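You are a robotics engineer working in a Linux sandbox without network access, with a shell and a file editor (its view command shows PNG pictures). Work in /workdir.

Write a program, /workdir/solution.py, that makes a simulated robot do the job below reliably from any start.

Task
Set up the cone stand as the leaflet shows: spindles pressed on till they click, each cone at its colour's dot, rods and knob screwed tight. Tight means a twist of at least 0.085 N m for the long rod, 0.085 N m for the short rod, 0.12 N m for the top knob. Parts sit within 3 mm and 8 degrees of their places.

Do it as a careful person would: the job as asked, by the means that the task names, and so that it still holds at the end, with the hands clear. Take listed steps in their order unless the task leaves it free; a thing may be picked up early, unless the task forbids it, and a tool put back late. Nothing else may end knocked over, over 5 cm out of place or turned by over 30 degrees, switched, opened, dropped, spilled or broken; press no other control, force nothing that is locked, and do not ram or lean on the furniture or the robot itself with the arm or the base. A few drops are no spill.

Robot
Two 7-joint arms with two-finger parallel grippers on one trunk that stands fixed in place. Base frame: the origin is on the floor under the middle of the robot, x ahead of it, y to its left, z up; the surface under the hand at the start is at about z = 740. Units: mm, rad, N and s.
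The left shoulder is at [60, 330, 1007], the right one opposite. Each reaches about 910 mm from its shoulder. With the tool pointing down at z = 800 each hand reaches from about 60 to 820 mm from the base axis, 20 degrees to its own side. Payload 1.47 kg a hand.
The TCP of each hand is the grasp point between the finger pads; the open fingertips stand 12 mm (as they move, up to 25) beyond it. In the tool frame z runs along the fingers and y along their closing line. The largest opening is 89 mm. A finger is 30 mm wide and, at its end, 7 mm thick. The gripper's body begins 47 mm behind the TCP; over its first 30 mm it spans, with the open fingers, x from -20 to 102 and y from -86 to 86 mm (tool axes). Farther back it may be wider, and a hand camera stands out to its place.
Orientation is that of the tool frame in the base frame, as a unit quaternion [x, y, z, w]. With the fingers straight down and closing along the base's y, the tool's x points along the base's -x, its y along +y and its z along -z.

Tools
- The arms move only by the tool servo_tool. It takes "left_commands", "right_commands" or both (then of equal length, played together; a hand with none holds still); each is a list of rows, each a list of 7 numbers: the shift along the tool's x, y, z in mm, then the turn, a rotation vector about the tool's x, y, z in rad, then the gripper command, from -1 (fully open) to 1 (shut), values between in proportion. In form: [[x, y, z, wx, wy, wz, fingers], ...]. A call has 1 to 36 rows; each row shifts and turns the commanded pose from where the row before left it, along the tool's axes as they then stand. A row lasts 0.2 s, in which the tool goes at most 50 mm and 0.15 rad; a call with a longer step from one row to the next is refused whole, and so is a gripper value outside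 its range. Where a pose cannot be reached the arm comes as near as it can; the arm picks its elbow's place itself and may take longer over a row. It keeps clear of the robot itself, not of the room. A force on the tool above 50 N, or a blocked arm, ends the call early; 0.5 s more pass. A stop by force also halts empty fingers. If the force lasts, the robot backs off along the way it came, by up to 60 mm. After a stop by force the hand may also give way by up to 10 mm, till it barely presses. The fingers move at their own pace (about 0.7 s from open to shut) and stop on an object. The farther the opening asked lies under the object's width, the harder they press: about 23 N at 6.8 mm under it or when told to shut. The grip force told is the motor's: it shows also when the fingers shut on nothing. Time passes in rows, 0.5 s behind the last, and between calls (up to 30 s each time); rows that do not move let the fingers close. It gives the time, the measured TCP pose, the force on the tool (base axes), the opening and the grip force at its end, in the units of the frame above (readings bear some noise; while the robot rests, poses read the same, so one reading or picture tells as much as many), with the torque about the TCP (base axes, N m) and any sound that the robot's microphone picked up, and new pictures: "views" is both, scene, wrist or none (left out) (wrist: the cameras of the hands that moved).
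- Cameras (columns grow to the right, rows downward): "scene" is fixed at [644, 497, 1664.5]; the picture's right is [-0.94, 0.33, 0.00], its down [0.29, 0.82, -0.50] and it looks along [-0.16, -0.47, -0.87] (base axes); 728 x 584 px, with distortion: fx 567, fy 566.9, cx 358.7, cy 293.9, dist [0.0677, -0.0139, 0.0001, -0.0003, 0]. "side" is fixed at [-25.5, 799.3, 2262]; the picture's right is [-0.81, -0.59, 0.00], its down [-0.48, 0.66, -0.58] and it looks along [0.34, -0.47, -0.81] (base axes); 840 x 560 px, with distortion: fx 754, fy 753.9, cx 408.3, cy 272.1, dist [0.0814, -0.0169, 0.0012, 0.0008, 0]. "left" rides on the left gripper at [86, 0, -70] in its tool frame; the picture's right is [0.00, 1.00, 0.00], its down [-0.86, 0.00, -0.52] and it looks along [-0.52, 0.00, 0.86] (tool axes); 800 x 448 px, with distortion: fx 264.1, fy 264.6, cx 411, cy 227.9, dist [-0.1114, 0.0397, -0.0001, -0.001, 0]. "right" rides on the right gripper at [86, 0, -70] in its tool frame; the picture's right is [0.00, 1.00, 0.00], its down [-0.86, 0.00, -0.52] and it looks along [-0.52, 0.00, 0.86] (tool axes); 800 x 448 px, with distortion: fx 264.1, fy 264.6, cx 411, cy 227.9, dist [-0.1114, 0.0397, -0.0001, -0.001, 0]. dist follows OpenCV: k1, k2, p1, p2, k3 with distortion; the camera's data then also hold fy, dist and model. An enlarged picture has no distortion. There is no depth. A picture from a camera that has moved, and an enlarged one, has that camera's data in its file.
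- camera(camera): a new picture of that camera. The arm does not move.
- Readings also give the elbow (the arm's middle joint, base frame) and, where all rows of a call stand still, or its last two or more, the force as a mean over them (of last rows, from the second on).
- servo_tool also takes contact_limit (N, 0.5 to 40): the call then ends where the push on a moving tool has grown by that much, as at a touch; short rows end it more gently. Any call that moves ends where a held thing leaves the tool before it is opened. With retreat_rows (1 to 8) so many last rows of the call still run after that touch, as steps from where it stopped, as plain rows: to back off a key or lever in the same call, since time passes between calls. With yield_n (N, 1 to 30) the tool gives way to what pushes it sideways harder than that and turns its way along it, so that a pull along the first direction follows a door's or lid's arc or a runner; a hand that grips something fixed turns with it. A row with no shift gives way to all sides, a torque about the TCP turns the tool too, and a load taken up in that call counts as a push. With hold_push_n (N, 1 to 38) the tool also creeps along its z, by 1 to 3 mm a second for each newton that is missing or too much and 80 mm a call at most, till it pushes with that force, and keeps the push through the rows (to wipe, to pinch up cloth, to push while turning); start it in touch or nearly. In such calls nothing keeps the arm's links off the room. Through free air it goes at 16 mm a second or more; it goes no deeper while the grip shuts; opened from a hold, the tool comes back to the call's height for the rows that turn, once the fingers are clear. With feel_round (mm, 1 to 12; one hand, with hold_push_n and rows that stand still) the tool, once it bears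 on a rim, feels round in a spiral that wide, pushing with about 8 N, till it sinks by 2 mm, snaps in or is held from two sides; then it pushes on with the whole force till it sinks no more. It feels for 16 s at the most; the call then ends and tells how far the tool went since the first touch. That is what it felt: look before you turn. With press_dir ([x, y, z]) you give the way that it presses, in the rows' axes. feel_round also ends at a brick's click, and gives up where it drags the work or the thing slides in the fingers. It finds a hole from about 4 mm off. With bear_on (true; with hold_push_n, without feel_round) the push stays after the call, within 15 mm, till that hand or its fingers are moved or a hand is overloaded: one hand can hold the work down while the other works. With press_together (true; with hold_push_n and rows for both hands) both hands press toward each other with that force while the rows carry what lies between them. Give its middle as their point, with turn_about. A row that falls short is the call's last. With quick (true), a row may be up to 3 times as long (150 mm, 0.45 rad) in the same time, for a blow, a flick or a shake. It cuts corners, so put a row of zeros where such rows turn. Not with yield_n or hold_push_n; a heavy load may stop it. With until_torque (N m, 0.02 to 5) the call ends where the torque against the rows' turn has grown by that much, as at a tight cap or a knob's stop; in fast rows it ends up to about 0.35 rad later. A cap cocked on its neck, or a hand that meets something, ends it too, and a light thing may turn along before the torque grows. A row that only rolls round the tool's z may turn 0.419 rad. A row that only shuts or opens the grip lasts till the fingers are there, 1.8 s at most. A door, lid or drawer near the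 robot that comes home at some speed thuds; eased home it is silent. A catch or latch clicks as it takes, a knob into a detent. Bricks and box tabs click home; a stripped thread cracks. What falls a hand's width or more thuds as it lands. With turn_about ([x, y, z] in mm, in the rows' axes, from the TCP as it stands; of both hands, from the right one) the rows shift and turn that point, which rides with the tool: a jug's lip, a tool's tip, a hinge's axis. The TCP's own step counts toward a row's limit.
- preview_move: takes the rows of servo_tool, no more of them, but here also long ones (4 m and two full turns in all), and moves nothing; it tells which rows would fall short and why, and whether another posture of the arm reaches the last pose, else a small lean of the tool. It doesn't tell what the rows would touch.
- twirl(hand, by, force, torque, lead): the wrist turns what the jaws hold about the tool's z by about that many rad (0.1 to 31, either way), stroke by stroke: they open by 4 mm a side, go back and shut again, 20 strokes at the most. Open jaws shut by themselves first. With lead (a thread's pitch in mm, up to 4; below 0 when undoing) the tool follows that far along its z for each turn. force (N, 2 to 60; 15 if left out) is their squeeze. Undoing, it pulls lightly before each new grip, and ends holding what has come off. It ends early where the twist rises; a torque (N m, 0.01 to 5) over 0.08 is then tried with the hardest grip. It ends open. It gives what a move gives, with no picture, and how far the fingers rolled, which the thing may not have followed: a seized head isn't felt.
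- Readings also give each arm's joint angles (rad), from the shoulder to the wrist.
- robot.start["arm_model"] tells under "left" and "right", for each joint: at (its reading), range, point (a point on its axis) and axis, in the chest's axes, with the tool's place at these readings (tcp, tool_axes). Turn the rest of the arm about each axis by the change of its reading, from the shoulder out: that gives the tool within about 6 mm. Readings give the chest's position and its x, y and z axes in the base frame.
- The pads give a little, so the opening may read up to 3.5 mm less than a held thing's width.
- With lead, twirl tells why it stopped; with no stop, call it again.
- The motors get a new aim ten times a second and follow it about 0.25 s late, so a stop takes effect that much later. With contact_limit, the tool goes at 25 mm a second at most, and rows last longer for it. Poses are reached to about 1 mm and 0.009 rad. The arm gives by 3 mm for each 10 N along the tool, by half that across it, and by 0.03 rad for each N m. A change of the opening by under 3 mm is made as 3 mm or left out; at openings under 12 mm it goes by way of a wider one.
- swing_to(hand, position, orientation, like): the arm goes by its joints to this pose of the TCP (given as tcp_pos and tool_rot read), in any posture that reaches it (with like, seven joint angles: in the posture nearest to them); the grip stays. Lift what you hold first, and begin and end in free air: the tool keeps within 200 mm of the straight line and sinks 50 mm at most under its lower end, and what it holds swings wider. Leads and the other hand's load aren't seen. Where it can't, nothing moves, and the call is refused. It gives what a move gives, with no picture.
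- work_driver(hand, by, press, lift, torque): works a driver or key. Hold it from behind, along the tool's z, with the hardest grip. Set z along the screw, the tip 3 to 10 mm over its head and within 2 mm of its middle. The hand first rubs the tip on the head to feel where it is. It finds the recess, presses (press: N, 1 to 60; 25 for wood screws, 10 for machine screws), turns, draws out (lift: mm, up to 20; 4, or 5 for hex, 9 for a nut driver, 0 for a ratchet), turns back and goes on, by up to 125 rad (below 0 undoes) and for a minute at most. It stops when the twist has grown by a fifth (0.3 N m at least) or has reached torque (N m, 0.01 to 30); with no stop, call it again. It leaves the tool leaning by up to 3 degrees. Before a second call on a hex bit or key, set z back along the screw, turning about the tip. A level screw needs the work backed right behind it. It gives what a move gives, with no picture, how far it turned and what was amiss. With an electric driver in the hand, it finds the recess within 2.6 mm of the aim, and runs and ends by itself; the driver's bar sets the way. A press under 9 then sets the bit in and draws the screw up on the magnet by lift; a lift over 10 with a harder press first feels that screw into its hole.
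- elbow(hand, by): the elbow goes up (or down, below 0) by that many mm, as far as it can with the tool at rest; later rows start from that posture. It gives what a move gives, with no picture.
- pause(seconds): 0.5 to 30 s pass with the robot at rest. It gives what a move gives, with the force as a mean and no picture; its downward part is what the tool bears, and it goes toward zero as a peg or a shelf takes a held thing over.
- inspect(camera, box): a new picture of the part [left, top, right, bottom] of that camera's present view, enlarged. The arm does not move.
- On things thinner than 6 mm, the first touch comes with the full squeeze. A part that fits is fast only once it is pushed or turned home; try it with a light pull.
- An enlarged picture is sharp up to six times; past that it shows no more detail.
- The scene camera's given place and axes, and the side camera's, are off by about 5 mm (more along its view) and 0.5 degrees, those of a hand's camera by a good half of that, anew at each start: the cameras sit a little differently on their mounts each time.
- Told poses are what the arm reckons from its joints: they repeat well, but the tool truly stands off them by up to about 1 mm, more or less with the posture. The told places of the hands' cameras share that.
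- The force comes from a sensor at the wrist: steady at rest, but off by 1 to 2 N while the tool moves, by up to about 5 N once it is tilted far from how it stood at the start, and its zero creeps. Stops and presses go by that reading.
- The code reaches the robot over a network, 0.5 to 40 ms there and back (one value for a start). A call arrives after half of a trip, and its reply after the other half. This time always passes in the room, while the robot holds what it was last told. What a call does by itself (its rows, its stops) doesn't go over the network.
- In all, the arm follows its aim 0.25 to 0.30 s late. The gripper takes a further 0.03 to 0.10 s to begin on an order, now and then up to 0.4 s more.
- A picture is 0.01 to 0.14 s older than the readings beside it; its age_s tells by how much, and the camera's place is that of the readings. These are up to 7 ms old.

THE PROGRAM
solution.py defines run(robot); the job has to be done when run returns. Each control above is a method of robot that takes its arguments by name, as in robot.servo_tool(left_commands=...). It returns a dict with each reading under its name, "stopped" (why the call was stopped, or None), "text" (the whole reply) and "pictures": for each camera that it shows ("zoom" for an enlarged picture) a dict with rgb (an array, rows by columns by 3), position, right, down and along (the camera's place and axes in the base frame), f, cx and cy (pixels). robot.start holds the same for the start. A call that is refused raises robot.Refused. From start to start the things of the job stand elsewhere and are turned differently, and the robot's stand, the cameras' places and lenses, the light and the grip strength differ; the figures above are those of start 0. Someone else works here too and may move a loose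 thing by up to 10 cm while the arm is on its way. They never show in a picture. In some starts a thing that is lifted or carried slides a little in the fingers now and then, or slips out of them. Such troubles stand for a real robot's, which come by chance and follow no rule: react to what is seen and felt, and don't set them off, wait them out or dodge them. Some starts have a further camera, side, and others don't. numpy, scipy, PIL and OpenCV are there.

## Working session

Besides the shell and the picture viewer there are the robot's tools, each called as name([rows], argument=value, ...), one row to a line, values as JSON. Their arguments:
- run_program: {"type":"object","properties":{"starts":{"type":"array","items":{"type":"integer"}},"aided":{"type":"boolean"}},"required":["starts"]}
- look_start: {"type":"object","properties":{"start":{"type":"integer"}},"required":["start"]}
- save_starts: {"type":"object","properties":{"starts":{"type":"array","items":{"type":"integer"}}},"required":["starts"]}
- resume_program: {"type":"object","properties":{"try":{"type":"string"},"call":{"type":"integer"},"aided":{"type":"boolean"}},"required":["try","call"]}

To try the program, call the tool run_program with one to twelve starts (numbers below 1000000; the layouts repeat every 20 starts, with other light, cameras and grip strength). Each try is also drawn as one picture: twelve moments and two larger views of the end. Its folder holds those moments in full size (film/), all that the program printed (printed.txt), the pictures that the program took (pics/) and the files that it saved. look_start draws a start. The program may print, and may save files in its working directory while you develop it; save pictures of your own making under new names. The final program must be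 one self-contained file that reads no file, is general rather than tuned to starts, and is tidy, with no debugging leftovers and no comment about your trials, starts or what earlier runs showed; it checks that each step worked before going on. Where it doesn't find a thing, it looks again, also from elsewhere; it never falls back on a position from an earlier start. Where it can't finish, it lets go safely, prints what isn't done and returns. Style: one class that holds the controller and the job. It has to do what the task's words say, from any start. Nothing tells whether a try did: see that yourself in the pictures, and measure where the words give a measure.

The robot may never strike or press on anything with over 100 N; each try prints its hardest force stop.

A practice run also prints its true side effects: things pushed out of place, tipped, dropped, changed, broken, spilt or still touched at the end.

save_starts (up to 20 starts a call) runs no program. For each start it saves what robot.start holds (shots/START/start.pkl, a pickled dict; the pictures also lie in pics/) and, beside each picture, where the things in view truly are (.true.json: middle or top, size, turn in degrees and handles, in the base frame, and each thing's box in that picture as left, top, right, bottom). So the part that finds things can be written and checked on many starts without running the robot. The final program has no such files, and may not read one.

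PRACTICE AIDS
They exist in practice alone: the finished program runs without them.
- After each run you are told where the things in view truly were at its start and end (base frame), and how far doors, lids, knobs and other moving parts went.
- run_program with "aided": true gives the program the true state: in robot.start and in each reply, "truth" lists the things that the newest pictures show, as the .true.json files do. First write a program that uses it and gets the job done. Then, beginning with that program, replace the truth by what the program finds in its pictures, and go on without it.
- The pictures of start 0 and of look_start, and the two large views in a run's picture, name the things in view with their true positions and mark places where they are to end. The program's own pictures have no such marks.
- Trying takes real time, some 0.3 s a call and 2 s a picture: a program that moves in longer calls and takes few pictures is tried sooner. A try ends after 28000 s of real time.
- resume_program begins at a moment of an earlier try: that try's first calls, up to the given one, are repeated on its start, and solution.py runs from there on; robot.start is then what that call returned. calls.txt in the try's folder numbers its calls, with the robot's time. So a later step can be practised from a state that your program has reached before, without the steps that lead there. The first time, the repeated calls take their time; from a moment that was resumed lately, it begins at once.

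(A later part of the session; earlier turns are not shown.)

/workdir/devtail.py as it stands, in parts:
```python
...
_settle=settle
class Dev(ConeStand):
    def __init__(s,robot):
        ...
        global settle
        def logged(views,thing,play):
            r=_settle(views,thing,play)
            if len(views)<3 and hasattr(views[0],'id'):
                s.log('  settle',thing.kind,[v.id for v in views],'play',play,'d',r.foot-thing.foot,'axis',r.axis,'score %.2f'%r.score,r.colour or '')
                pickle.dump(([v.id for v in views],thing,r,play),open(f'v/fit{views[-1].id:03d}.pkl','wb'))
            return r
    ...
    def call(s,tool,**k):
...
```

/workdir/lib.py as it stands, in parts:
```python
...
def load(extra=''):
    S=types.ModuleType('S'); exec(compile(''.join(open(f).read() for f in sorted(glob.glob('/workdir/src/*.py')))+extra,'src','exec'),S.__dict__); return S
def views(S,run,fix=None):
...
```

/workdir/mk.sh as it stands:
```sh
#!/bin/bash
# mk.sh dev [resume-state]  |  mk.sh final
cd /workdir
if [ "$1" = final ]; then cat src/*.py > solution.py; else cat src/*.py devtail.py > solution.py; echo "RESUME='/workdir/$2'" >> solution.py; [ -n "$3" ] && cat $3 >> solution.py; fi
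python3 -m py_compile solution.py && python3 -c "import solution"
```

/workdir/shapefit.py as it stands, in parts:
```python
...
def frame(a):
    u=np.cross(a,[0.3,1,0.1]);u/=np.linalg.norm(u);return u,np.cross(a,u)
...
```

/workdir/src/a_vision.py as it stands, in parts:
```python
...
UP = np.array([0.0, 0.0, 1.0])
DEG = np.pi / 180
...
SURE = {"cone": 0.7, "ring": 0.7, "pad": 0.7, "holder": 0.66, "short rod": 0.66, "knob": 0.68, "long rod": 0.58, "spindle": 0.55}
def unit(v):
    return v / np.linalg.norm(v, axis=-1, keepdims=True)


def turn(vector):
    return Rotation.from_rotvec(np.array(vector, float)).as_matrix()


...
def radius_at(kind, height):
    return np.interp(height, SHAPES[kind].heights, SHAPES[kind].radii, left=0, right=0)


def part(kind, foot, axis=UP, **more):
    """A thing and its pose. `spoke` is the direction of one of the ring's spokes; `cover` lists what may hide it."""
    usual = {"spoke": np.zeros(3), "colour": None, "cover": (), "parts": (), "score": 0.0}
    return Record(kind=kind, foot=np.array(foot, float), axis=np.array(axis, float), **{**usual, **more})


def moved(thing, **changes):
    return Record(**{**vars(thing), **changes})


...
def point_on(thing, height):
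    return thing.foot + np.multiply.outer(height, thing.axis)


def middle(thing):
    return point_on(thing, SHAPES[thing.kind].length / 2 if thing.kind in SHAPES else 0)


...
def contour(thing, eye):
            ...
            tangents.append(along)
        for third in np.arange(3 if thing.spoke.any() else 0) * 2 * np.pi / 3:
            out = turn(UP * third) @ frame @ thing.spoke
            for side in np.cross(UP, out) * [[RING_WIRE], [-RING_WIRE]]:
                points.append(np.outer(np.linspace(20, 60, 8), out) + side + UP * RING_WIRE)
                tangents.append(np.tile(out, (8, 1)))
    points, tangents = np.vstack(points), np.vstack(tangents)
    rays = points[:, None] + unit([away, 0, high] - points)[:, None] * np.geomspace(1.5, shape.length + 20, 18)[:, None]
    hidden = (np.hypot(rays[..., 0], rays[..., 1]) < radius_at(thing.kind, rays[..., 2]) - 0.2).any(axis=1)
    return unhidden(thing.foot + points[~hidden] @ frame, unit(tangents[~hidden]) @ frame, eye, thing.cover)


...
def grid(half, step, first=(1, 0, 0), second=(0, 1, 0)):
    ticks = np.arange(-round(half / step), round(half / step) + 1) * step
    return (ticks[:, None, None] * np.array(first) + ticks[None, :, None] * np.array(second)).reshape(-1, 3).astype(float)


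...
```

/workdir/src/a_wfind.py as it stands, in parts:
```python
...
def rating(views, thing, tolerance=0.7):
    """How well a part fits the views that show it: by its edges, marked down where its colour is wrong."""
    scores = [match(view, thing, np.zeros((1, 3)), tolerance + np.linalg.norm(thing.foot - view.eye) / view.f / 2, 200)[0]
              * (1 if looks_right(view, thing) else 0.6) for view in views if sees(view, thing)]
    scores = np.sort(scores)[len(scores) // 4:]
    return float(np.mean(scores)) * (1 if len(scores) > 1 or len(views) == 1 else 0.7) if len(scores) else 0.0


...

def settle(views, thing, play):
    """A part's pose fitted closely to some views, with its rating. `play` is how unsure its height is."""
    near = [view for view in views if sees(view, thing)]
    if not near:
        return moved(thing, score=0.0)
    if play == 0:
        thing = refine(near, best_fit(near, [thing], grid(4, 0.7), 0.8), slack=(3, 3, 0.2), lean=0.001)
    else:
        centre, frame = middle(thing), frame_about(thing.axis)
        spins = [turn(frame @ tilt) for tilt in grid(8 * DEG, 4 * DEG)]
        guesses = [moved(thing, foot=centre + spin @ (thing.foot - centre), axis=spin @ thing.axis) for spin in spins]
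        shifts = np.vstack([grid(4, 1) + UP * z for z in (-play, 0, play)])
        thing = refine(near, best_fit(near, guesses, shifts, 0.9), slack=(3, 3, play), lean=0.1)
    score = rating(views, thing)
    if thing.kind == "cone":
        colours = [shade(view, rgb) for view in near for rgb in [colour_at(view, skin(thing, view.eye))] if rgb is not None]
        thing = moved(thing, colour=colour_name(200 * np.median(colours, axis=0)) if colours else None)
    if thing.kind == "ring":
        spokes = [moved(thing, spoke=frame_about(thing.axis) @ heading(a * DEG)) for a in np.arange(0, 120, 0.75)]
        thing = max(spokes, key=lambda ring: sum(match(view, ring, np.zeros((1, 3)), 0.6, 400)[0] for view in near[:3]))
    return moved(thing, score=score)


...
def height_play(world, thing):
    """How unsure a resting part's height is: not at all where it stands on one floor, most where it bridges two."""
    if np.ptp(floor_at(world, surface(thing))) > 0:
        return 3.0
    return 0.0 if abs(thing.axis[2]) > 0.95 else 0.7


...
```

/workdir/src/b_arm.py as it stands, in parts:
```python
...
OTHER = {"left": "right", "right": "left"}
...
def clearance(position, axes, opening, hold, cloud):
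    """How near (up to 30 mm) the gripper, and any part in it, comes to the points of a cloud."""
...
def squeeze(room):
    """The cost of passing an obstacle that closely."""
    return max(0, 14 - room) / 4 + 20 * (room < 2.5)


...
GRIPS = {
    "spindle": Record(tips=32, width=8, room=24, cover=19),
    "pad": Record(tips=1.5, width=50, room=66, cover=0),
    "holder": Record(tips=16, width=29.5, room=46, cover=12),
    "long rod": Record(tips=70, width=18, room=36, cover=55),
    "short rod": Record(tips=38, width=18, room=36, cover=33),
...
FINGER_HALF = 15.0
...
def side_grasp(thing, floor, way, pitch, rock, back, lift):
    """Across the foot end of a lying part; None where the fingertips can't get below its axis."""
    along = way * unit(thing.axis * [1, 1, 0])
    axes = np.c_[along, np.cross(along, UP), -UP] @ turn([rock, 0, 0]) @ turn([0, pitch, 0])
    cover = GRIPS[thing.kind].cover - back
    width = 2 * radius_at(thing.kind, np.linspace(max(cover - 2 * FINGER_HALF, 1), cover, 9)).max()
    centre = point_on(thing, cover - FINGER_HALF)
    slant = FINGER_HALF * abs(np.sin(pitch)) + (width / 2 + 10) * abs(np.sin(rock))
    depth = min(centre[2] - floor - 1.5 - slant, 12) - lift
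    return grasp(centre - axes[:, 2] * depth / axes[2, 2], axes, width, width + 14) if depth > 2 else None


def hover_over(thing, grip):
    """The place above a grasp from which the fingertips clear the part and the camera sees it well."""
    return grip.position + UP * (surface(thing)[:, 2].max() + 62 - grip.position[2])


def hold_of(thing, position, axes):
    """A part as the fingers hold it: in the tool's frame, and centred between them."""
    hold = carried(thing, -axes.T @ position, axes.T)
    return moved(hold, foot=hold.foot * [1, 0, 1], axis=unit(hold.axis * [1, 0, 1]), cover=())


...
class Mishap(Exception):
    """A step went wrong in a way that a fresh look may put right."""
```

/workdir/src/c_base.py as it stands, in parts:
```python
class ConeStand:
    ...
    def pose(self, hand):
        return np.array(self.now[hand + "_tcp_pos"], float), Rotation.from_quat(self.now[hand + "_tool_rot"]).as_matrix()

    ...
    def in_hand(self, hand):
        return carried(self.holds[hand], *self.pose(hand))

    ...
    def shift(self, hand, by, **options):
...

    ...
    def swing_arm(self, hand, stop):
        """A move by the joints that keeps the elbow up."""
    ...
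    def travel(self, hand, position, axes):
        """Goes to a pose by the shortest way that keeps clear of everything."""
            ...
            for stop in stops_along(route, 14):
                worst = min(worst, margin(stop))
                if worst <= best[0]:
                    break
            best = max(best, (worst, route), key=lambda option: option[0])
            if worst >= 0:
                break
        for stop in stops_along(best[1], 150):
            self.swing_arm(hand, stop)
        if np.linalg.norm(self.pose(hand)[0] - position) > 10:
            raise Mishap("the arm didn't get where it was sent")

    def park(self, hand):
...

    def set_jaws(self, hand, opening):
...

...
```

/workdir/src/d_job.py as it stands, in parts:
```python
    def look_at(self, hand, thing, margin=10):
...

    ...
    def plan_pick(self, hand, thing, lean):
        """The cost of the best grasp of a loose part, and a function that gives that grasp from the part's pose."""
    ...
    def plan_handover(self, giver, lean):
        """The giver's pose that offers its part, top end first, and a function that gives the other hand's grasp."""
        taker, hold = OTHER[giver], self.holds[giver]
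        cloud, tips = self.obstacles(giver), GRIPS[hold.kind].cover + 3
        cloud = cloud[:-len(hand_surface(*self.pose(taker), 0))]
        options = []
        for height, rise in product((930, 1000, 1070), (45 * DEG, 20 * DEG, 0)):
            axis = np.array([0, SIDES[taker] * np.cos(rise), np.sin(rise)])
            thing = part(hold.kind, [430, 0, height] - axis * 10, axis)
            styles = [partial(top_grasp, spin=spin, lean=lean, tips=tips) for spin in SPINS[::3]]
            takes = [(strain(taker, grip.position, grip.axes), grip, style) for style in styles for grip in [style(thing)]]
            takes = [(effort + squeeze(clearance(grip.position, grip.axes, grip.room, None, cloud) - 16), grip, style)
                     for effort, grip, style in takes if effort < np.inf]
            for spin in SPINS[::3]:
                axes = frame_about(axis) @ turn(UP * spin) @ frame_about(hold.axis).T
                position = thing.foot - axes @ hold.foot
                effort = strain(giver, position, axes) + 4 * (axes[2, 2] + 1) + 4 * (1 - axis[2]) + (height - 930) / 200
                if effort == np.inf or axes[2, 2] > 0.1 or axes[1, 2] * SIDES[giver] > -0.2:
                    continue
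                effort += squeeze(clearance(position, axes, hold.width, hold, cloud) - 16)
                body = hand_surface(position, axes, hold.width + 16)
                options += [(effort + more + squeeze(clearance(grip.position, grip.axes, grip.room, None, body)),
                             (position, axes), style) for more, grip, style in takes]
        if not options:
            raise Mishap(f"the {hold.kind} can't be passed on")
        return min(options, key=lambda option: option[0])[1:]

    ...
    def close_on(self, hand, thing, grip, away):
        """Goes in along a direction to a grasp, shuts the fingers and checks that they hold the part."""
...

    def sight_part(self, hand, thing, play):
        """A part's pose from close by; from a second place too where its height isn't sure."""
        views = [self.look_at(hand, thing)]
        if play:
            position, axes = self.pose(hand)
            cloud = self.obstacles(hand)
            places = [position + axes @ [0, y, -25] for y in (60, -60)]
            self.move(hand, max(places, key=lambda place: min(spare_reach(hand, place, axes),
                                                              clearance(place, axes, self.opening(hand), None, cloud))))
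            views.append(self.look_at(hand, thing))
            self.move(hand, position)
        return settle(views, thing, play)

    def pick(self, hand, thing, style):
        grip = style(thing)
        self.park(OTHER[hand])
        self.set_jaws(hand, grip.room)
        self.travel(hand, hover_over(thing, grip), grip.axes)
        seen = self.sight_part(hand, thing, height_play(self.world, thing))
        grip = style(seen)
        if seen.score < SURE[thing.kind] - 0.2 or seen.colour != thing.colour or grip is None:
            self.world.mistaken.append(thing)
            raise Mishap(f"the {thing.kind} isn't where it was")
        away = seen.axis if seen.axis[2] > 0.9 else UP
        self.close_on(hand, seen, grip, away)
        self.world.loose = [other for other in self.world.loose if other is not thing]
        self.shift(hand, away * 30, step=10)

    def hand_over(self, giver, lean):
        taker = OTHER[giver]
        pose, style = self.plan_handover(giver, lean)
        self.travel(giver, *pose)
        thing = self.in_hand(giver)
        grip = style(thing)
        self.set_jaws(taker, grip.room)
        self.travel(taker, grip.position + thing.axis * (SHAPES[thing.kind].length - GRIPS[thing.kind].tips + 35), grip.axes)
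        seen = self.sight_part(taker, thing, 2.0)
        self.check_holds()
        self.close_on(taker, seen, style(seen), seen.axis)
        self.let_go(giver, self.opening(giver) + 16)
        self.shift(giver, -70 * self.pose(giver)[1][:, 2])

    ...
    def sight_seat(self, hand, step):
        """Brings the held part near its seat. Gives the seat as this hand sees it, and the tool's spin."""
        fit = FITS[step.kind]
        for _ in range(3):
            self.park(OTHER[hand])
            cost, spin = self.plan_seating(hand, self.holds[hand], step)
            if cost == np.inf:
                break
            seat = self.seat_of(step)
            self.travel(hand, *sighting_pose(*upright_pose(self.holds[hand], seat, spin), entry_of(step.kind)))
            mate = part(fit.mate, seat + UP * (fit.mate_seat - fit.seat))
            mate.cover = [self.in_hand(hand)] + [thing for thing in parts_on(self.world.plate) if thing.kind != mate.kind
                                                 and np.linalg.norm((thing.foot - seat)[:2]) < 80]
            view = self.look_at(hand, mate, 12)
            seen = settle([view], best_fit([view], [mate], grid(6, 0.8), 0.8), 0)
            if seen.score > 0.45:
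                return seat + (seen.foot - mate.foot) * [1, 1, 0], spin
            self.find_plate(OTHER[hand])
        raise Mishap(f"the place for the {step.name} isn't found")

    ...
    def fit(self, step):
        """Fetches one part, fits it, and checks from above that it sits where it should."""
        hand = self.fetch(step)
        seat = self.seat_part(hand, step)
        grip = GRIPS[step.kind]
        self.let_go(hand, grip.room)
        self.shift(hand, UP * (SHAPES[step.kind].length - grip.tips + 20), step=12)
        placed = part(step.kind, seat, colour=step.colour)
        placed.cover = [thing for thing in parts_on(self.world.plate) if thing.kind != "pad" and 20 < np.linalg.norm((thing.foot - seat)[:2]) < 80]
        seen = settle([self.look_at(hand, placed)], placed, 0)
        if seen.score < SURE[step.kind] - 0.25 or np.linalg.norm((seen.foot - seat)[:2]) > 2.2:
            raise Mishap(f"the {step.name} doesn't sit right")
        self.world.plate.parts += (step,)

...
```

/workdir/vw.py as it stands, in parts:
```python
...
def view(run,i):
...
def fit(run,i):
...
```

View /workdir/pics/a.png

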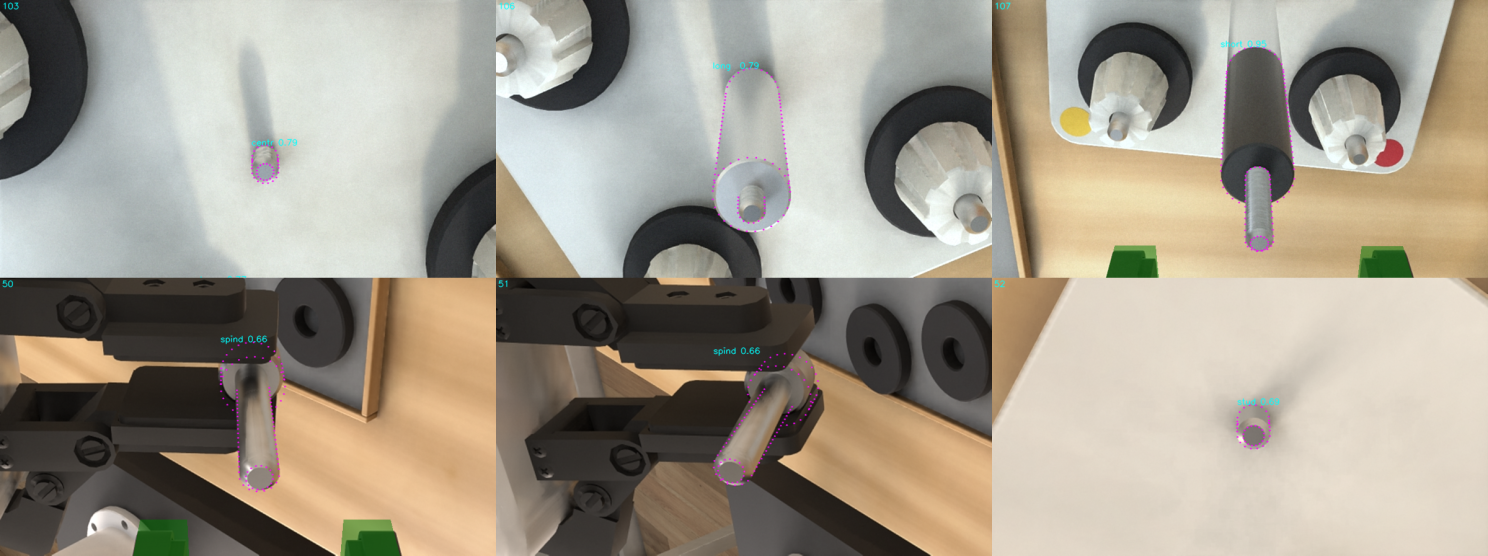

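```bash
cd /workdir && cat > t12.py <<'E'
import vw,sys,pickle,numpy as np
S=vw.S; run=sys.argv[1]
for i in map(int,sys.argv[2:]):
    v=vw.view(run,i); r=vw.fit(run,i); b=[(e['centre'],e['yaw']) for e in v.truth if 'base' in e['name']]
    print(i,v.hand,r[2].kind,r[2].foot,'spin',round(np.degrees(np.arctan2(-v.axes[1,0],-v.axes[0,0]))),b,'fix',pickle.load(open(f'runs/{run}/v/{i:03d}.pkl','rb'))[3]*[1,1,1,57,57,57])
E
python3 t12.py 018_start0 43 46 52 58 100 102 103 104 105 106 107; grep plate runs/018_start0/log.txt;  sed -n '/===== 597/,/===== recover/p' runs/018_start0/log.txt | cut -c1-150 | head -12
```

```text
43 left stud [643.79 -87.28 753.02] spin 140 [([599.0, -34.0, 752.0], -95.0)] fix [-1.97 -2.6  -3.87  0.29  0.28  0.03]
46 left stud [651.91  10.9  753.02] spin 140 [([599.0, -34.0, 752.0], -95.0)] fix [-1.97 -2.6  -3.87  0.29  0.28  0.03]
52 right stud [546.21 -79.24 753.02] spin -150 [([599.0, -34.0, 752.0], -95.0)] fix [ 3.15 -0.95 -5.29  0.2  -0.    0.16]
58 right stud [554.62  18.35 753.02] spin -140 [([599.0, -34.0, 752.0], -95.0)] fix [ 3.15 -0.95 -5.29  0.2  -0.    0.16]
100 left spindle [554.58  18.85 753.02] spin 150 [([599.0, -34.0, 752.0], -95.0)] fix [-1.97 -2.6  -3.87  0.29  0.28  0.03]
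102 left long rod [ 472.01 -228.11  745.  ] spin 130 [([599.0, -34.0, 752.0], -94.0)] fix [-1.97 -2.6  -3.87  0.29  0.28  0.03]
103 left centre stud [598.62 -33.87 753.02] spin 150 [([599.0, -34.0, 752.0], -94.0)] fix [-1.97 -2.6  -3.87  0.29  0.28  0.03]
104 left long rod [598.8  -33.23 752.99] spin -154 [([598.0, -34.0, 752.0], -94.0)] fix [-1.97 -2.6  -3.87  0.29  0.28  0.03]
105 left short rod [ 391.53 -237.32  744.98] spin 120 [([598.0, -34.0, 752.0], -94.0)] fix [-1.97 -2.6  -3.87  0.29  0.28  0.03]
106 left long rod [600.15 -31.81 753.03] spin 150 [([598.0, -34.0, 752.0], -94.0)] fix [-1.97 -2.6  -3.87  0.29  0.28  0.03]
107 left short rod [598.9  -33.72 848.  ] spin -177 [([598.0, -34.0, 752.0], -94.0)] fix [-1.97 -2.6  -3.87  0.29  0.28  0.03]
  plate [599.65 -33.96 753.02] -0.08006090028710525 trays 2 walls 1
  plate [600.23 -33.75 753.02] -0.07990670453832596 trays 2 walls 1
  plate [598.66 -33.68 753.02] -0.07384086923379846 trays 2 walls 1
  plate [599.66 -32.52 753.02] -0.07393075912548815 trays 2 walls 1
  plate [600.17 -32.85 753.02] -0.07380180175045675 trays 2 walls 1
===== 597 short rod real 487
  plan left left [ 392.59 -237.06  744.99] [-0. -0.  1.] cost 0.0 {'spin': 2.09, 'lean': 0.0} lean 0 True
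598 servo l [598.4, -34.3, 906.6] F [-0.4, -0.6, -0.1] Tz 0.0 o 36.0 j7 1.044 t 796.1
599 swing l [495.2, -135.5, 901.2] F [-0.3, -1.0, 0.4] Tz -0.01 o 36.0 j7 0.494 t 797.5
600 swing l [392.3, -237.8, 895.8] F [-1.0, -0.7, -0.1] Tz -0.01 o 36.0 j7 0.003 t 798.8
  settle short rod [105] play 0.0 d [-1.06 -0.26 -0.01] axis [-0. -0.  1.] score 0.90 
602 servo l [391.1, -237.1, 895.5] F [-0.5, -0.7, 0.2] Tz -0.01 o 36.0 j7 -0.003 t 799.6
603 servo l [392.0, -237.4, 895.9] F [-0.6, -0.7, 0.1] Tz -0.01 o 36.0 j7 -0.003 t 800.3
604 servo l [391.9, -237.3, 895.8] F [-0.5, -0.5, 0.2] Tz -0.01 o 36.0 j7 0.005 t 801.1
605 servo l [391.1, -237.2, 808.0] F [-0.5, -0.6, 0.2] Tz 0.0 o 36.0 j7 0.01 t 805.2 ('contact_limit', 5)
606 servo l [391.5, -237.2, 808.2] F [0.9, 0.1, 1.1] Tz 0.0 o 18.0 j7 0.009 t 806.4
607 servo l [390.7, -237.2, 838.4] F [-0.7, -0.6, -0.3] Tz -0.01 o 18.0 j7 0.009 t 807.6
```

```bash
cd /workdir && cat > ed.py <<'E'
import glob
def rep(a,b,n=1):
    hits=[f for f in sorted(glob.glob('/workdir/src/*.py'))+['/workdir/devtail.py'] if a in open(f).read()]
    assert len(hits)==1,(hits,a[:70])
    s=open(hits[0]).read(); assert n==0 or s.count(a)==n,(s.count(a),a[:70]); open(hits[0],'w').write(s.replace(a,b))
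def func(name,new):
    """replace a whole def (top level or method)"""
    import re
    for f in sorted(glob.glob('/workdir/src/*.py')):
        s=open(f).read(); m=re.search(r'^( *)def '+name+r'\(',s,re.M)
        if m:
            ind=len(m.group(1)); rest=s[m.end():]; e=re.search(r'\n+(?= {0,%d}[^ \n])'%ind,rest)
            end=m.end()+(e.start() if e else len(rest.rstrip('\n')))
            open(f,'w').write(s[:m.start()]+new.strip('\n')+s[end:]); return
    raise KeyError(name)
E
python3 - <<'E'
from ed import *
rep('''`cover` lists what may hide it."""''','''`cover` lists what may hide it,
    and `buried` is how much of its foot end is out of sight."""''')
rep('''"cover": (), "parts"''','''"cover": (), "buried": -1.0, "parts"''')
rep('''radius_at(thing.kind, rays[..., 2]) - 0.2).any(axis=1)
''','''radius_at(thing.kind, rays[..., 2]) - 0.2).any(axis=1)
    hidden |= points[:, 2] < thing.buried
''')
rep('''def settle(views, thing, play):
    """A part's pose fitted closely to some views, with its rating. `play` is how unsure its height is."""''',
'''def settle(views, thing, play, hinge=None):
    """A part's pose fitted closely to some views, with its rating.

    `play` is how unsure its height is; `hinge`, if given, is the only axis that it can have tilted about.
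    """''')
rep('''        spins = [turn(frame @ tilt) for tilt in grid(8 * DEG, 4 * DEG)]
''','''        tilts = grid(8, 4) @ frame.T if hinge is None else np.outer(np.arange(-12, 13, 1.5), hinge)
        spins = [turn(tilt * DEG) for tilt in tilts]
''')
rep("slack=(3, 3, play), lean=0.1)","slack=(3, 3, play), lean=0.1 if hinge is None else 0.004)")
rep('''    return moved(hold, foot=hold.foot * [1, 0, 1], axis=unit(hold.axis * [1, 0, 1]), cover=())''',
'''    return moved(hold, foot=hold.foot * [1, 0, 1], axis=unit(hold.axis * [1, 0, 1]), cover=(), buried=-1.0)''')
rep('''    centre = point_on(thing, cover - FINGER_HALF)
''','''    centre = point_on(thing, cover - FINGER_HALF)
    centre[2] = max(centre[2], floor + width / 2)
''')
rep('''            self.swing_arm(hand, stop)
''','''            self.swing_arm(hand, stop)
        self.call("pause", seconds=0.5)
        self.aim[hand] = self.pose(hand)
''')
rep("def sight_part(self, hand, thing, play):","def sight_part(self, hand, thing, play, hinge=None):")
rep("return settle(views, thing, play)","return settle(views, thing, play, hinge)")
rep("seen = self.sight_part(taker, thing, 2.0)","seen = self.sight_part(taker, moved(thing, buried=GRIPS[thing.kind].cover), 2.0, self.pose(giver)[1][:, 1])")
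rep("options += [(effort + more + squeeze(clearance(grip.position, grip.axes, grip.room, None, body)),","options += [(effort + more + 3 * abs(axes[:, 1] @ grip.axes[:, 1])\n                             + squeeze(clearance(grip.position, grip.axes, grip.room, None, body)),")
func('pick','''
    def pick(self, hand, thing, style):
        grip = style(thing)
        self.park(OTHER[hand])
        self.set_jaws(hand, grip.room)
        self.travel(hand, hover_over(thing, grip), grip.axes)
        seen = self.sight_part(hand, thing, height_play(self.world, thing))
        if seen.score < SURE[thing.kind] - 0.2 or seen.colour != thing.colour:
            self.world.mistaken.append(thing)
            raise Mishap(f"the {thing.kind} isn't where it was")
        self.world.loose = [seen if other is thing else other for other in self.world.loose]
        if abs(seen.axis[2]) < 0.9:
            cost, style = self.plan_pick(hand, seen, 0)
            if cost == np.inf:
                raise Mishap(f"the {thing.kind} can't be gripped where it lies")
            self.travel(hand, hover_over(seen, style(seen)), style(seen).axes)
        away = seen.axis if seen.axis[2] > 0.9 else UP
        self.close_on(hand, seen, style(seen), away)
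        self.world.loose = [other for other in self.world.loose if other is not seen]
        self.shift(hand, away * 30, step=10)
''')
rep('''            mate = part(fit.mate, seat''','''            self.look_at(hand, self.in_hand(hand))
            mate = part(fit.mate, seat''')
rep("np.linalg.norm((seen.foot - seat)[:2]) > 2.2:","np.linalg.norm((seen.foot - seat)[:2]) > (2.2 if step.kind == \"cone\" else 4):")
rep('''def logged(views,thing,play):
            r=_settle(views,thing,play)''','''def logged(views,thing,play,hinge=None):
            r=_settle(views,thing,play,hinge)''')
E
cat > t12.py <<'E'
import vw,sys,pickle,numpy as np
S=vw.S
for run,i in (('018_start1',44),('018_start1',50),('018_start0',50),('018_start0',56)):
    V=[vw.view(run,j) for j in(i,i+1)]; r=vw.fit(run,i); th=S.moved(r[1],buried=19)
    T=[e for e in V[0].truth if 'spindle' in e['name'] and np.linalg.norm(S.middle(th)-e['centre'])<20]
    f=S.settle(V,th,2.,np.array([1.,0,0])); print(S.middle(th),S.middle(r[2]),'->',S.middle(f),f.axis,f.score,T)
E
python3 t12.py; ./mk.sh dev
```

```text
[430.52 -13.6  943.38] [429.9  -14.28 944.1 ] -> [431.62 -14.14 943.94] [ 0.   -0.7   0.71] 0.890027045300879 []
[430.46 -13.48 944.01] [428.42 -13.61 944.34] -> [430.21 -13.22 944.16] [-0.   -0.73  0.69] 0.8838742393509128 [{'name': 'cone spindle', 'centre': [430.0, -13.0, 944.0], 'size': [16.0, 16.0, 58.0], 'yaw': 71.0, 'tilt': 47, 'foot_top_z': [917.0, 971.0]}]
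[429.86 -13.25 943.47] [428.88 -11.89 945.94] -> [428.65 -12.28 946.31] [ 0.   -0.71  0.7 ] 0.8620689655172413 []
[429.55 -13.21 943.13] [430.09 -13.7  944.99] -> [430.64 -13.96 944.98] [ 0.   -0.69  0.72] 0.8401960784313726 [{'name': 'cone spindle', 'centre': [430.0, -13.0, 945.0], 'size': [16.0, 16.0, 58.0], 'yaw': 85.0, 'tilt': 44, 'foot_top_z': [919.0, 972.0]}]
```

run_program(starts=[2,3,4,5,6,7], aided=true)

```text
start 2: the program ran to its end; ended at 721 s after 582 calls; force stops 0; side effects: none; picture: runs/019_start2/film.png
truly, at the start (base frame, mm): cone stand base middle [597.0, -41.0, 752.0], turned -95.0 degrees; cone pad middle [455.0, 362.0, 750.0], turned -90.0 degrees; cone holder middle [535.0, 362.0, 763.0], turned -90.0 degrees; yellow thread cone middle [605.0, -338.0, 793.0], turned -18.0 degrees; cone pad middle [455.0, 284.0, 750.0], turned -90.0 degrees; cone holder middle [564.0, 307.0, 763.0], turned -171.0 degrees; red thread cone middle [571.0, -211.0, 793.0], turned 40.0 degrees; cone pad middle [455.0, 206.0, 750.0], turned -90.0 degrees; cone holder middle [701.0, 209.0, 757.0], turned 9.0 degrees; green thread cone middle [617.0, -432.0, 793.0], turned -90.0 degrees; cone pad middle [455.0, 128.0, 750.0], turned -90.0 degrees; cone holder middle [521.0, 151.0, 763.0], turned -35.0 degrees; blue thread cone middle [706.0, -220.0, 787.0], turned -30.0 degrees; thread guide ring middle [472.0, -385.0, 755.0], turned -90.0 degrees; cone spindle middle [605.0, 362.0, 775.0], turned -90.0 degrees; cone spindle middle [637.0, 254.0, 754.0], turned 12.0 degrees
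truly, at the end (base frame, mm): cone stand base middle [597.0, -41.0, 752.0], turned -95.0 degrees; cone pad middle [455.0, 362.0, 750.0], turned -90.0 degrees; cone holder middle [535.0, 362.0, 763.0], turned -90.0 degrees; yellow thread cone middle [605.0, -338.0, 793.0], turned -18.0 degrees; cone pad middle [455.0, 284.0, 750.0], turned -90.0 degrees; cone holder middle [564.0, 307.0, 763.0], turned -171.0 degrees; red thread cone middle [571.0, -211.0, 793.0], turned 40.0 degrees; cone pad middle [455.0, 206.0, 750.0], turned -90.0 degrees; cone holder middle [701.0, 209.0, 757.0], turned 9.0 degrees; green thread cone middle [617.0, -432.0, 793.0], turned -90.0 degrees; cone pad middle [455.0, 128.0, 750.0], turned -90.0 degrees; cone holder middle [521.0, 151.0, 763.0], turned -35.0 degrees; blue thread cone middle [706.0, -220.0, 787.0], turned -30.0 degrees; thread guide ring middle [472.0, -385.0, 755.0], turned -90.0 degrees; cone spindle middle [650.0, 4.0, 783.0], turned -120.0 degrees; cone spindle middle [544.0, -86.0, 783.0], turned 122.0 degrees
Trouble: the fingers met something beside the spindle.
Trouble: the fingers met something beside the spindle.
Trouble: the fingers met something beside the spindle.
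Trouble: the fingers met something beside the spindle.
Not done: spindle for the yellow corner, pad for the blue corner, pad for the green corner, pad for the red corner, pad for the yellow corner, holder for the blue corner, holder for the green corner, holder for the red corner, holder for the yellow corner, long rod, short rod, cone for the blue corner, cone for the green corner, cone for the red corner, cone for the yellow corner, ring, knob
calls 582 views 118 real 441

start 3: the program ran to its end; ended at 1470 s after 1132 calls; force stops 0; side effects: none; picture: runs/019_start3/film.png
truly, at the start (base frame, mm): cone stand base middle [603.0, 76.0, 752.0], turned -89.0 degrees; cone pad middle [445.0, 471.0, 750.0], turned -90.0 degrees; cone holder middle [508.0, 456.0, 763.0], turned 23.0 degrees; yellow thread cone middle [576.0, -260.0, 793.0], turned -98.0 degrees; cone pad middle [445.0, 393.0, 750.0], turned -90.0 degrees; cone holder middle [519.0, 290.0, 763.0], turned 165.0 degrees; red thread cone middle [694.0, -83.0, 787.0], turned 32.0 degrees; cone pad middle [445.0, 315.0, 750.0], turned -90.0 degrees; cone holder middle [608.0, 356.0, 763.0], turned -17.0 degrees; green thread cone middle [566.0, -338.0, 793.0], turned -98.0 degrees; cone pad middle [444.0, 237.0, 750.0], turned -90.0 degrees; cone holder middle [509.0, 216.0, 763.0], turned 157.0 degrees; blue thread cone middle [758.0, -251.0, 787.0], turned -78.0 degrees; thread guide ring middle [428.0, -272.0, 755.0], turned -98.0 degrees; cone spindle middle [555.0, 477.0, 752.0], turned -49.0 degrees; cone spindle middle [614.0, 427.0, 752.0], turned -40.0 degrees
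truly, at the end (base frame, mm): cone stand base middle [604.0, 78.0, 752.0], turned -87.0 degrees; cone pad middle [553.0, 125.0, 758.0], turned 118.0 degrees; cone holder middle [553.0, 125.0, 783.0], turned 6.0 degrees; yellow thread cone middle [576.0, -260.0, 793.0], turned -98.0 degrees; cone pad middle [656.0, 32.0, 758.0], turned -118.0 degrees; cone holder middle [558.0, 27.0, 783.0], turned 136.0 degrees; red thread cone middle [694.0, -83.0, 787.0], turned 32.0 degrees; cone pad middle [650.0, 130.0, 758.0], turned -108.0 degrees; cone holder middle [656.0, 32.0, 783.0], turned -45.0 degrees; green thread cone middle [649.0, 129.0, 810.0], turned -123.0 degrees; cone pad middle [559.0, 27.0, 758.0], turned -138.0 degrees; cone holder middle [650.0, 129.0, 783.0], turned 147.0 degrees; blue thread cone middle [657.0, 33.0, 810.0], turned -18.0 degrees; thread guide ring middle [428.0, -272.0, 755.0], turned -98.0 degrees; cone spindle middle [651.0, 130.0, 783.0], turned 120.0 degrees; cone spindle middle [558.0, 27.0, 783.0], turned 119.0 degrees
Trouble: the holder isn't where it was.
Trouble: the cone for the green corner doesn't sit right.
Trouble: no cone for the green corner is in sight.
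Trouble: no cone for the green corner is in sight.
Trouble: no cone for the green corner is in sight.
Not done: cone for the green corner, cone for the red corner, cone for the yellow corner, ring, knob
calls 1132 views 186 real 930

start 4: the program ran to its end; ended at 1262 s after 953 calls; force stops 0; side effects: none; picture: runs/019_start4/film.png
truly, at the start (base frame, mm): cone stand base middle [507.0, 65.0, 752.0], turned -90.0 degrees; cone pad middle [355.0, 462.0, 750.0], turned -90.0 degrees; cone holder middle [435.0, 462.0, 763.0], turned -90.0 degrees; yellow thread cone middle [502.0, -267.0, 793.0], turned -91.0 degrees; cone pad middle [355.0, 384.0, 750.0], turned -90.0 degrees; cone holder middle [590.0, 378.0, 757.0], turned 30.0 degrees; red thread cone middle [504.0, -111.0, 793.0], turned -91.0 degrees; cone pad middle [355.0, 306.0, 750.0], turned -90.0 degrees; cone holder middle [456.0, 310.0, 763.0], turned 83.0 degrees; green thread cone middle [501.0, -345.0, 793.0], turned -91.0 degrees; cone pad middle [355.0, 228.0, 750.0], turned -90.0 degrees; cone holder middle [423.0, 209.0, 763.0], turned 162.0 degrees; blue thread cone middle [643.0, -160.0, 787.0], turned 129.0 degrees; thread guide ring middle [356.0, -309.0, 755.0], turned -116.0 degrees; cone spindle middle [505.0, 462.0, 775.0], turned -90.0 degrees; cone spindle middle [435.0, 372.0, 752.0], turned 85.0 degrees
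truly, at the end (base frame, mm): cone stand base middle [506.0, 65.0, 752.0], turned -91.0 degrees; cone pad middle [456.0, 16.0, 758.0], turned 146.0 degrees; cone holder middle [554.0, 15.0, 783.0], turned -140.0 degrees; yellow thread cone middle [458.0, 114.0, 810.0], turned -111.0 degrees; cone pad middle [556.0, 113.0, 758.0], turned -111.0 degrees; cone holder middle [457.0, 114.0, 783.0], turned -11.0 degrees; red thread cone middle [456.0, 17.0, 810.0], turned -111.0 degrees; cone pad middle [555.0, 15.0, 758.0], turned -114.0 degrees; cone holder middle [456.0, 17.0, 783.0], turned 43.0 degrees; green thread cone middle [556.0, 112.0, 810.0], turned -141.0 degrees; cone pad middle [457.0, 114.0, 758.0], turned -169.0 degrees; cone holder middle [555.0, 113.0, 783.0], turned 162.0 degrees; blue thread cone middle [554.0, 14.0, 810.0], turned -132.0 degrees; thread guide ring middle [506.0, 64.0, 920.0], turned -99.0 degrees; cone spindle middle [554.0, 16.0, 783.0], turned -139.0 degrees; cone spindle middle [457.0, 114.0, 783.0], turned 152.0 degrees
calls 953 views 130 real 851

start 5: the program ran to its end; ended at 1535 s after 1187 calls; force stops 0; side effects: none; picture: runs/019_start5/film.png
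truly, at the start (base frame, mm): cone stand base middle [508.0, 6.0, 752.0], turned -90.0 degrees; cone pad middle [332.0, 421.0, 750.0], turned -94.0 degrees; cone holder middle [412.0, 416.0, 763.0], turned -94.0 degrees; yellow thread cone middle [517.0, -304.0, 793.0], turned -90.0 degrees; cone pad middle [327.0, 344.0, 750.0], turned -94.0 degrees; cone holder middle [581.0, 377.0, 757.0], turned -138.0 degrees; red thread cone middle [622.0, -175.0, 787.0], turned -23.0 degrees; cone pad middle [321.0, 266.0, 750.0], turned -94.0 degrees; cone holder middle [398.0, 334.0, 763.0], turned -8.0 degrees; green thread cone middle [517.0, -382.0, 793.0], turned -90.0 degrees; cone pad middle [305.0, 186.0, 750.0], turned 54.0 degrees; cone holder middle [382.0, 199.0, 763.0], turned -53.0 degrees; blue thread cone middle [495.0, -231.0, 793.0], turned 5.0 degrees; thread guide ring middle [393.0, -348.0, 755.0], turned 80.0 degrees; cone spindle middle [482.0, 411.0, 775.0], turned -94.0 degrees; cone spindle middle [621.0, 298.0, 746.0], turned 91.0 degrees
truly, at the end (base frame, mm): cone stand base middle [502.0, 4.0, 752.0], turned -92.0 degrees; cone pad middle [451.0, -42.0, 758.0], turned 135.0 degrees; cone holder middle [452.0, -43.0, 783.0], turned -144.0 degrees; yellow thread cone middle [455.0, 54.0, 810.0], turned -100.0 degrees; cone pad middle [552.0, 52.0, 758.0], turned -132.0 degrees; cone holder middle [552.0, 52.0, 783.0], turned -178.0 degrees; red thread cone middle [452.0, -44.0, 810.0], turned 27.0 degrees; cone pad middle [550.0, -46.0, 758.0], turned -134.0 degrees; cone holder middle [454.0, 55.0, 783.0], turned -40.0 degrees; green thread cone middle [553.0, 52.0, 810.0], turned -150.0 degrees; cone pad middle [454.0, 55.0, 758.0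], turned 165.0 degrees; cone holder middle [550.0, -47.0, 783.0], turned -86.0 degrees; blue thread cone middle [550.0, -48.0, 810.0], turned 124.0 degrees; thread guide ring middle [503.0, 4.0, 920.0], turned 151.0 degrees; cone spindle middle [452.0, -43.0, 783.0], turned -145.0 degrees; cone spindle middle [553.0, 52.0, 783.0], turned 115.0 degrees
Trouble: the holder isn't where it was.
Trouble: the knob slipped out of the fingers.
Trouble: the knob isn't where it was.
Trouble: no knob is in sight.
Trouble: the knob isn't where it was.
Not done: knob
calls 1187 views 200 real 957

start 6: the program ran to its end; ended at 1636 s after 1244 calls; force stops 0; side effects: none; picture: runs/019_start6/film.png
truly, at the start (base frame, mm): cone stand base middle [606.0, -35.0, 752.0], turned -87.0 degrees; cone pad middle [455.0, 362.0, 750.0], turned -90.0 degrees; cone holder middle [535.0, 362.0, 763.0], turned -90.0 degrees; yellow thread cone middle [700.0, -362.0, 787.0], turned -101.0 degrees; cone pad middle [455.0, 284.0, 750.0], turned -90.0 degrees; cone holder middle [534.0, 261.0, 763.0], turned 42.0 degrees; red thread cone middle [601.0, -199.0, 793.0], turned -89.0 degrees; cone pad middle [455.0, 206.0, 750.0], turned -90.0 degrees; cone holder middle [535.0, 206.0, 763.0], turned -90.0 degrees; green thread cone middle [606.0, -432.0, 793.0], turned -89.0 degrees; cone pad middle [455.0, 128.0, 750.0], turned -90.0 degrees; cone holder middle [535.0, 128.0, 763.0], turned -90.0 degrees; blue thread cone middle [697.0, -273.0, 787.0], turned -51.0 degrees; thread guide ring middle [447.0, -397.0, 755.0], turned -39.0 degrees; cone spindle middle [574.0, 370.0, 752.0], turned 30.0 degrees; cone spindle middle [590.0, 309.0, 752.0], turned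 -84.0 degrees
truly, at the end (base frame, mm): cone stand base middle [605.0, -35.0, 752.0], turned -87.0 degrees; cone pad middle [554.0, 11.0, 758.0], turned 150.0 degrees; cone holder middle [651.0, 16.0, 783.0], turned -120.0 degrees; yellow thread cone middle [554.0, 12.0, 810.0], turned -111.0 degrees; cone pad middle [558.0, -87.0, 758.0], turned -130.0 degrees; cone holder middle [554.0, 11.0, 783.0], turned 32.0 degrees; red thread cone middle [559.0, -87.0, 810.0], turned -108.0 degrees; cone pad middle [656.0, -82.0, 758.0], turned -71.0 degrees; cone holder middle [559.0, -87.0, 783.0], turned -70.0 degrees; green thread cone middle [652.0, 16.0, 810.0], turned -148.0 degrees; cone pad middle [652.0, 16.0, 758.0], turned -150.0 degrees; cone holder middle [657.0, -82.0, 783.0], turned -104.0 degrees; blue thread cone middle [658.0, -82.0, 810.0], turned 9.0 degrees; thread guide ring middle [605.0, -35.0, 920.0], turned 31.0 degrees; cone spindle middle [554.0, 11.0, 783.0], turned 134.0 degrees; cone spindle middle [651.0, 16.0, 783.0], turned 108.0 degrees
Trouble: the fingers missed the holder.
Trouble: the place for the ring isn't found.
calls 1244 views 178 real 1058

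start 7: the program ran to its end; ended at 1503 s after 1125 calls; force stops 0; side effects: none; picture: runs/019_start7/film.png
truly, at the start (base frame, mm): cone stand base middle [607.0, -135.0, 752.0], turned -90.0 degrees; cone pad middle [450.0, 272.0, 750.0], turned -93.0 degrees; cone holder middle [530.0, 268.0, 763.0], turned -93.0 degrees; yellow thread cone middle [730.0, -431.0, 787.0], turned -12.0 degrees; cone pad middle [447.0, 194.0, 750.0], turned -93.0 degrees; cone holder middle [691.0, 224.0, 757.0], turned -24.0 degrees; red thread cone middle [706.0, -300.0, 787.0], turned 178.0 degrees; cone pad middle [443.0, 116.0, 750.0], turned -93.0 degrees; cone holder middle [697.0, 157.0, 757.0], turned -166.0 degrees; green thread cone middle [612.0, -530.0, 793.0], turned -90.0 degrees; cone pad middle [439.0, 38.0, 750.0], turned -93.0 degrees; cone holder middle [519.0, 34.0, 763.0], turned -93.0 degrees; blue thread cone middle [621.0, -350.0, 793.0], turned -10.0 degrees; thread guide ring middle [467.0, -482.0, 755.0], turned -90.0 degrees; cone spindle middle [600.0, 265.0, 775.0], turned -93.0 degrees; cone spindle middle [577.0, 209.0, 752.0], turned 111.0 degrees
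truly, at the end (base frame, mm): cone stand base middle [605.0, -135.0, 752.0], turned -90.0 degrees; cone pad middle [556.0, -85.0, 758.0], turned -73.0 degrees; cone holder middle [557.0, -184.0, 783.0], turned -131.0 degrees; yellow thread cone middle [557.0, -85.0, 810.0], turned -12.0 degrees; cone pad middle [654.0, -184.0, 758.0], turned -133.0 degrees; cone holder middle [655.0, -85.0, 783.0], turned -54.0 degrees; red thread cone middle [558.0, -184.0, 810.0], turned -172.0 degrees; cone pad middle [654.0, -85.0, 758.0], turned -54.0 degrees; cone holder middle [556.0, -85.0, 783.0], turned -176.0 degrees; green thread cone middle [655.0, -86.0, 810.0], turned -171.0 degrees; cone pad middle [557.0, -183.0, 758.0], turned -162.0 degrees; cone holder middle [654.0, -183.0, 783.0], turned -53.0 degrees; blue thread cone middle [653.0, -183.0, 810.0], turned 90.0 degrees; thread guide ring middle [605.0, -134.0, 920.0], turned -96.0 degrees; cone spindle middle [556.0, -184.0, 783.0], turned -127.0 degrees; cone spindle middle [654.0, -86.0, 783.0], turned 113.0 degrees
Trouble: the arm didn't get where it was sent.
Trouble: the holder isn't where it was.
calls 1117 views 163 real 982
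```

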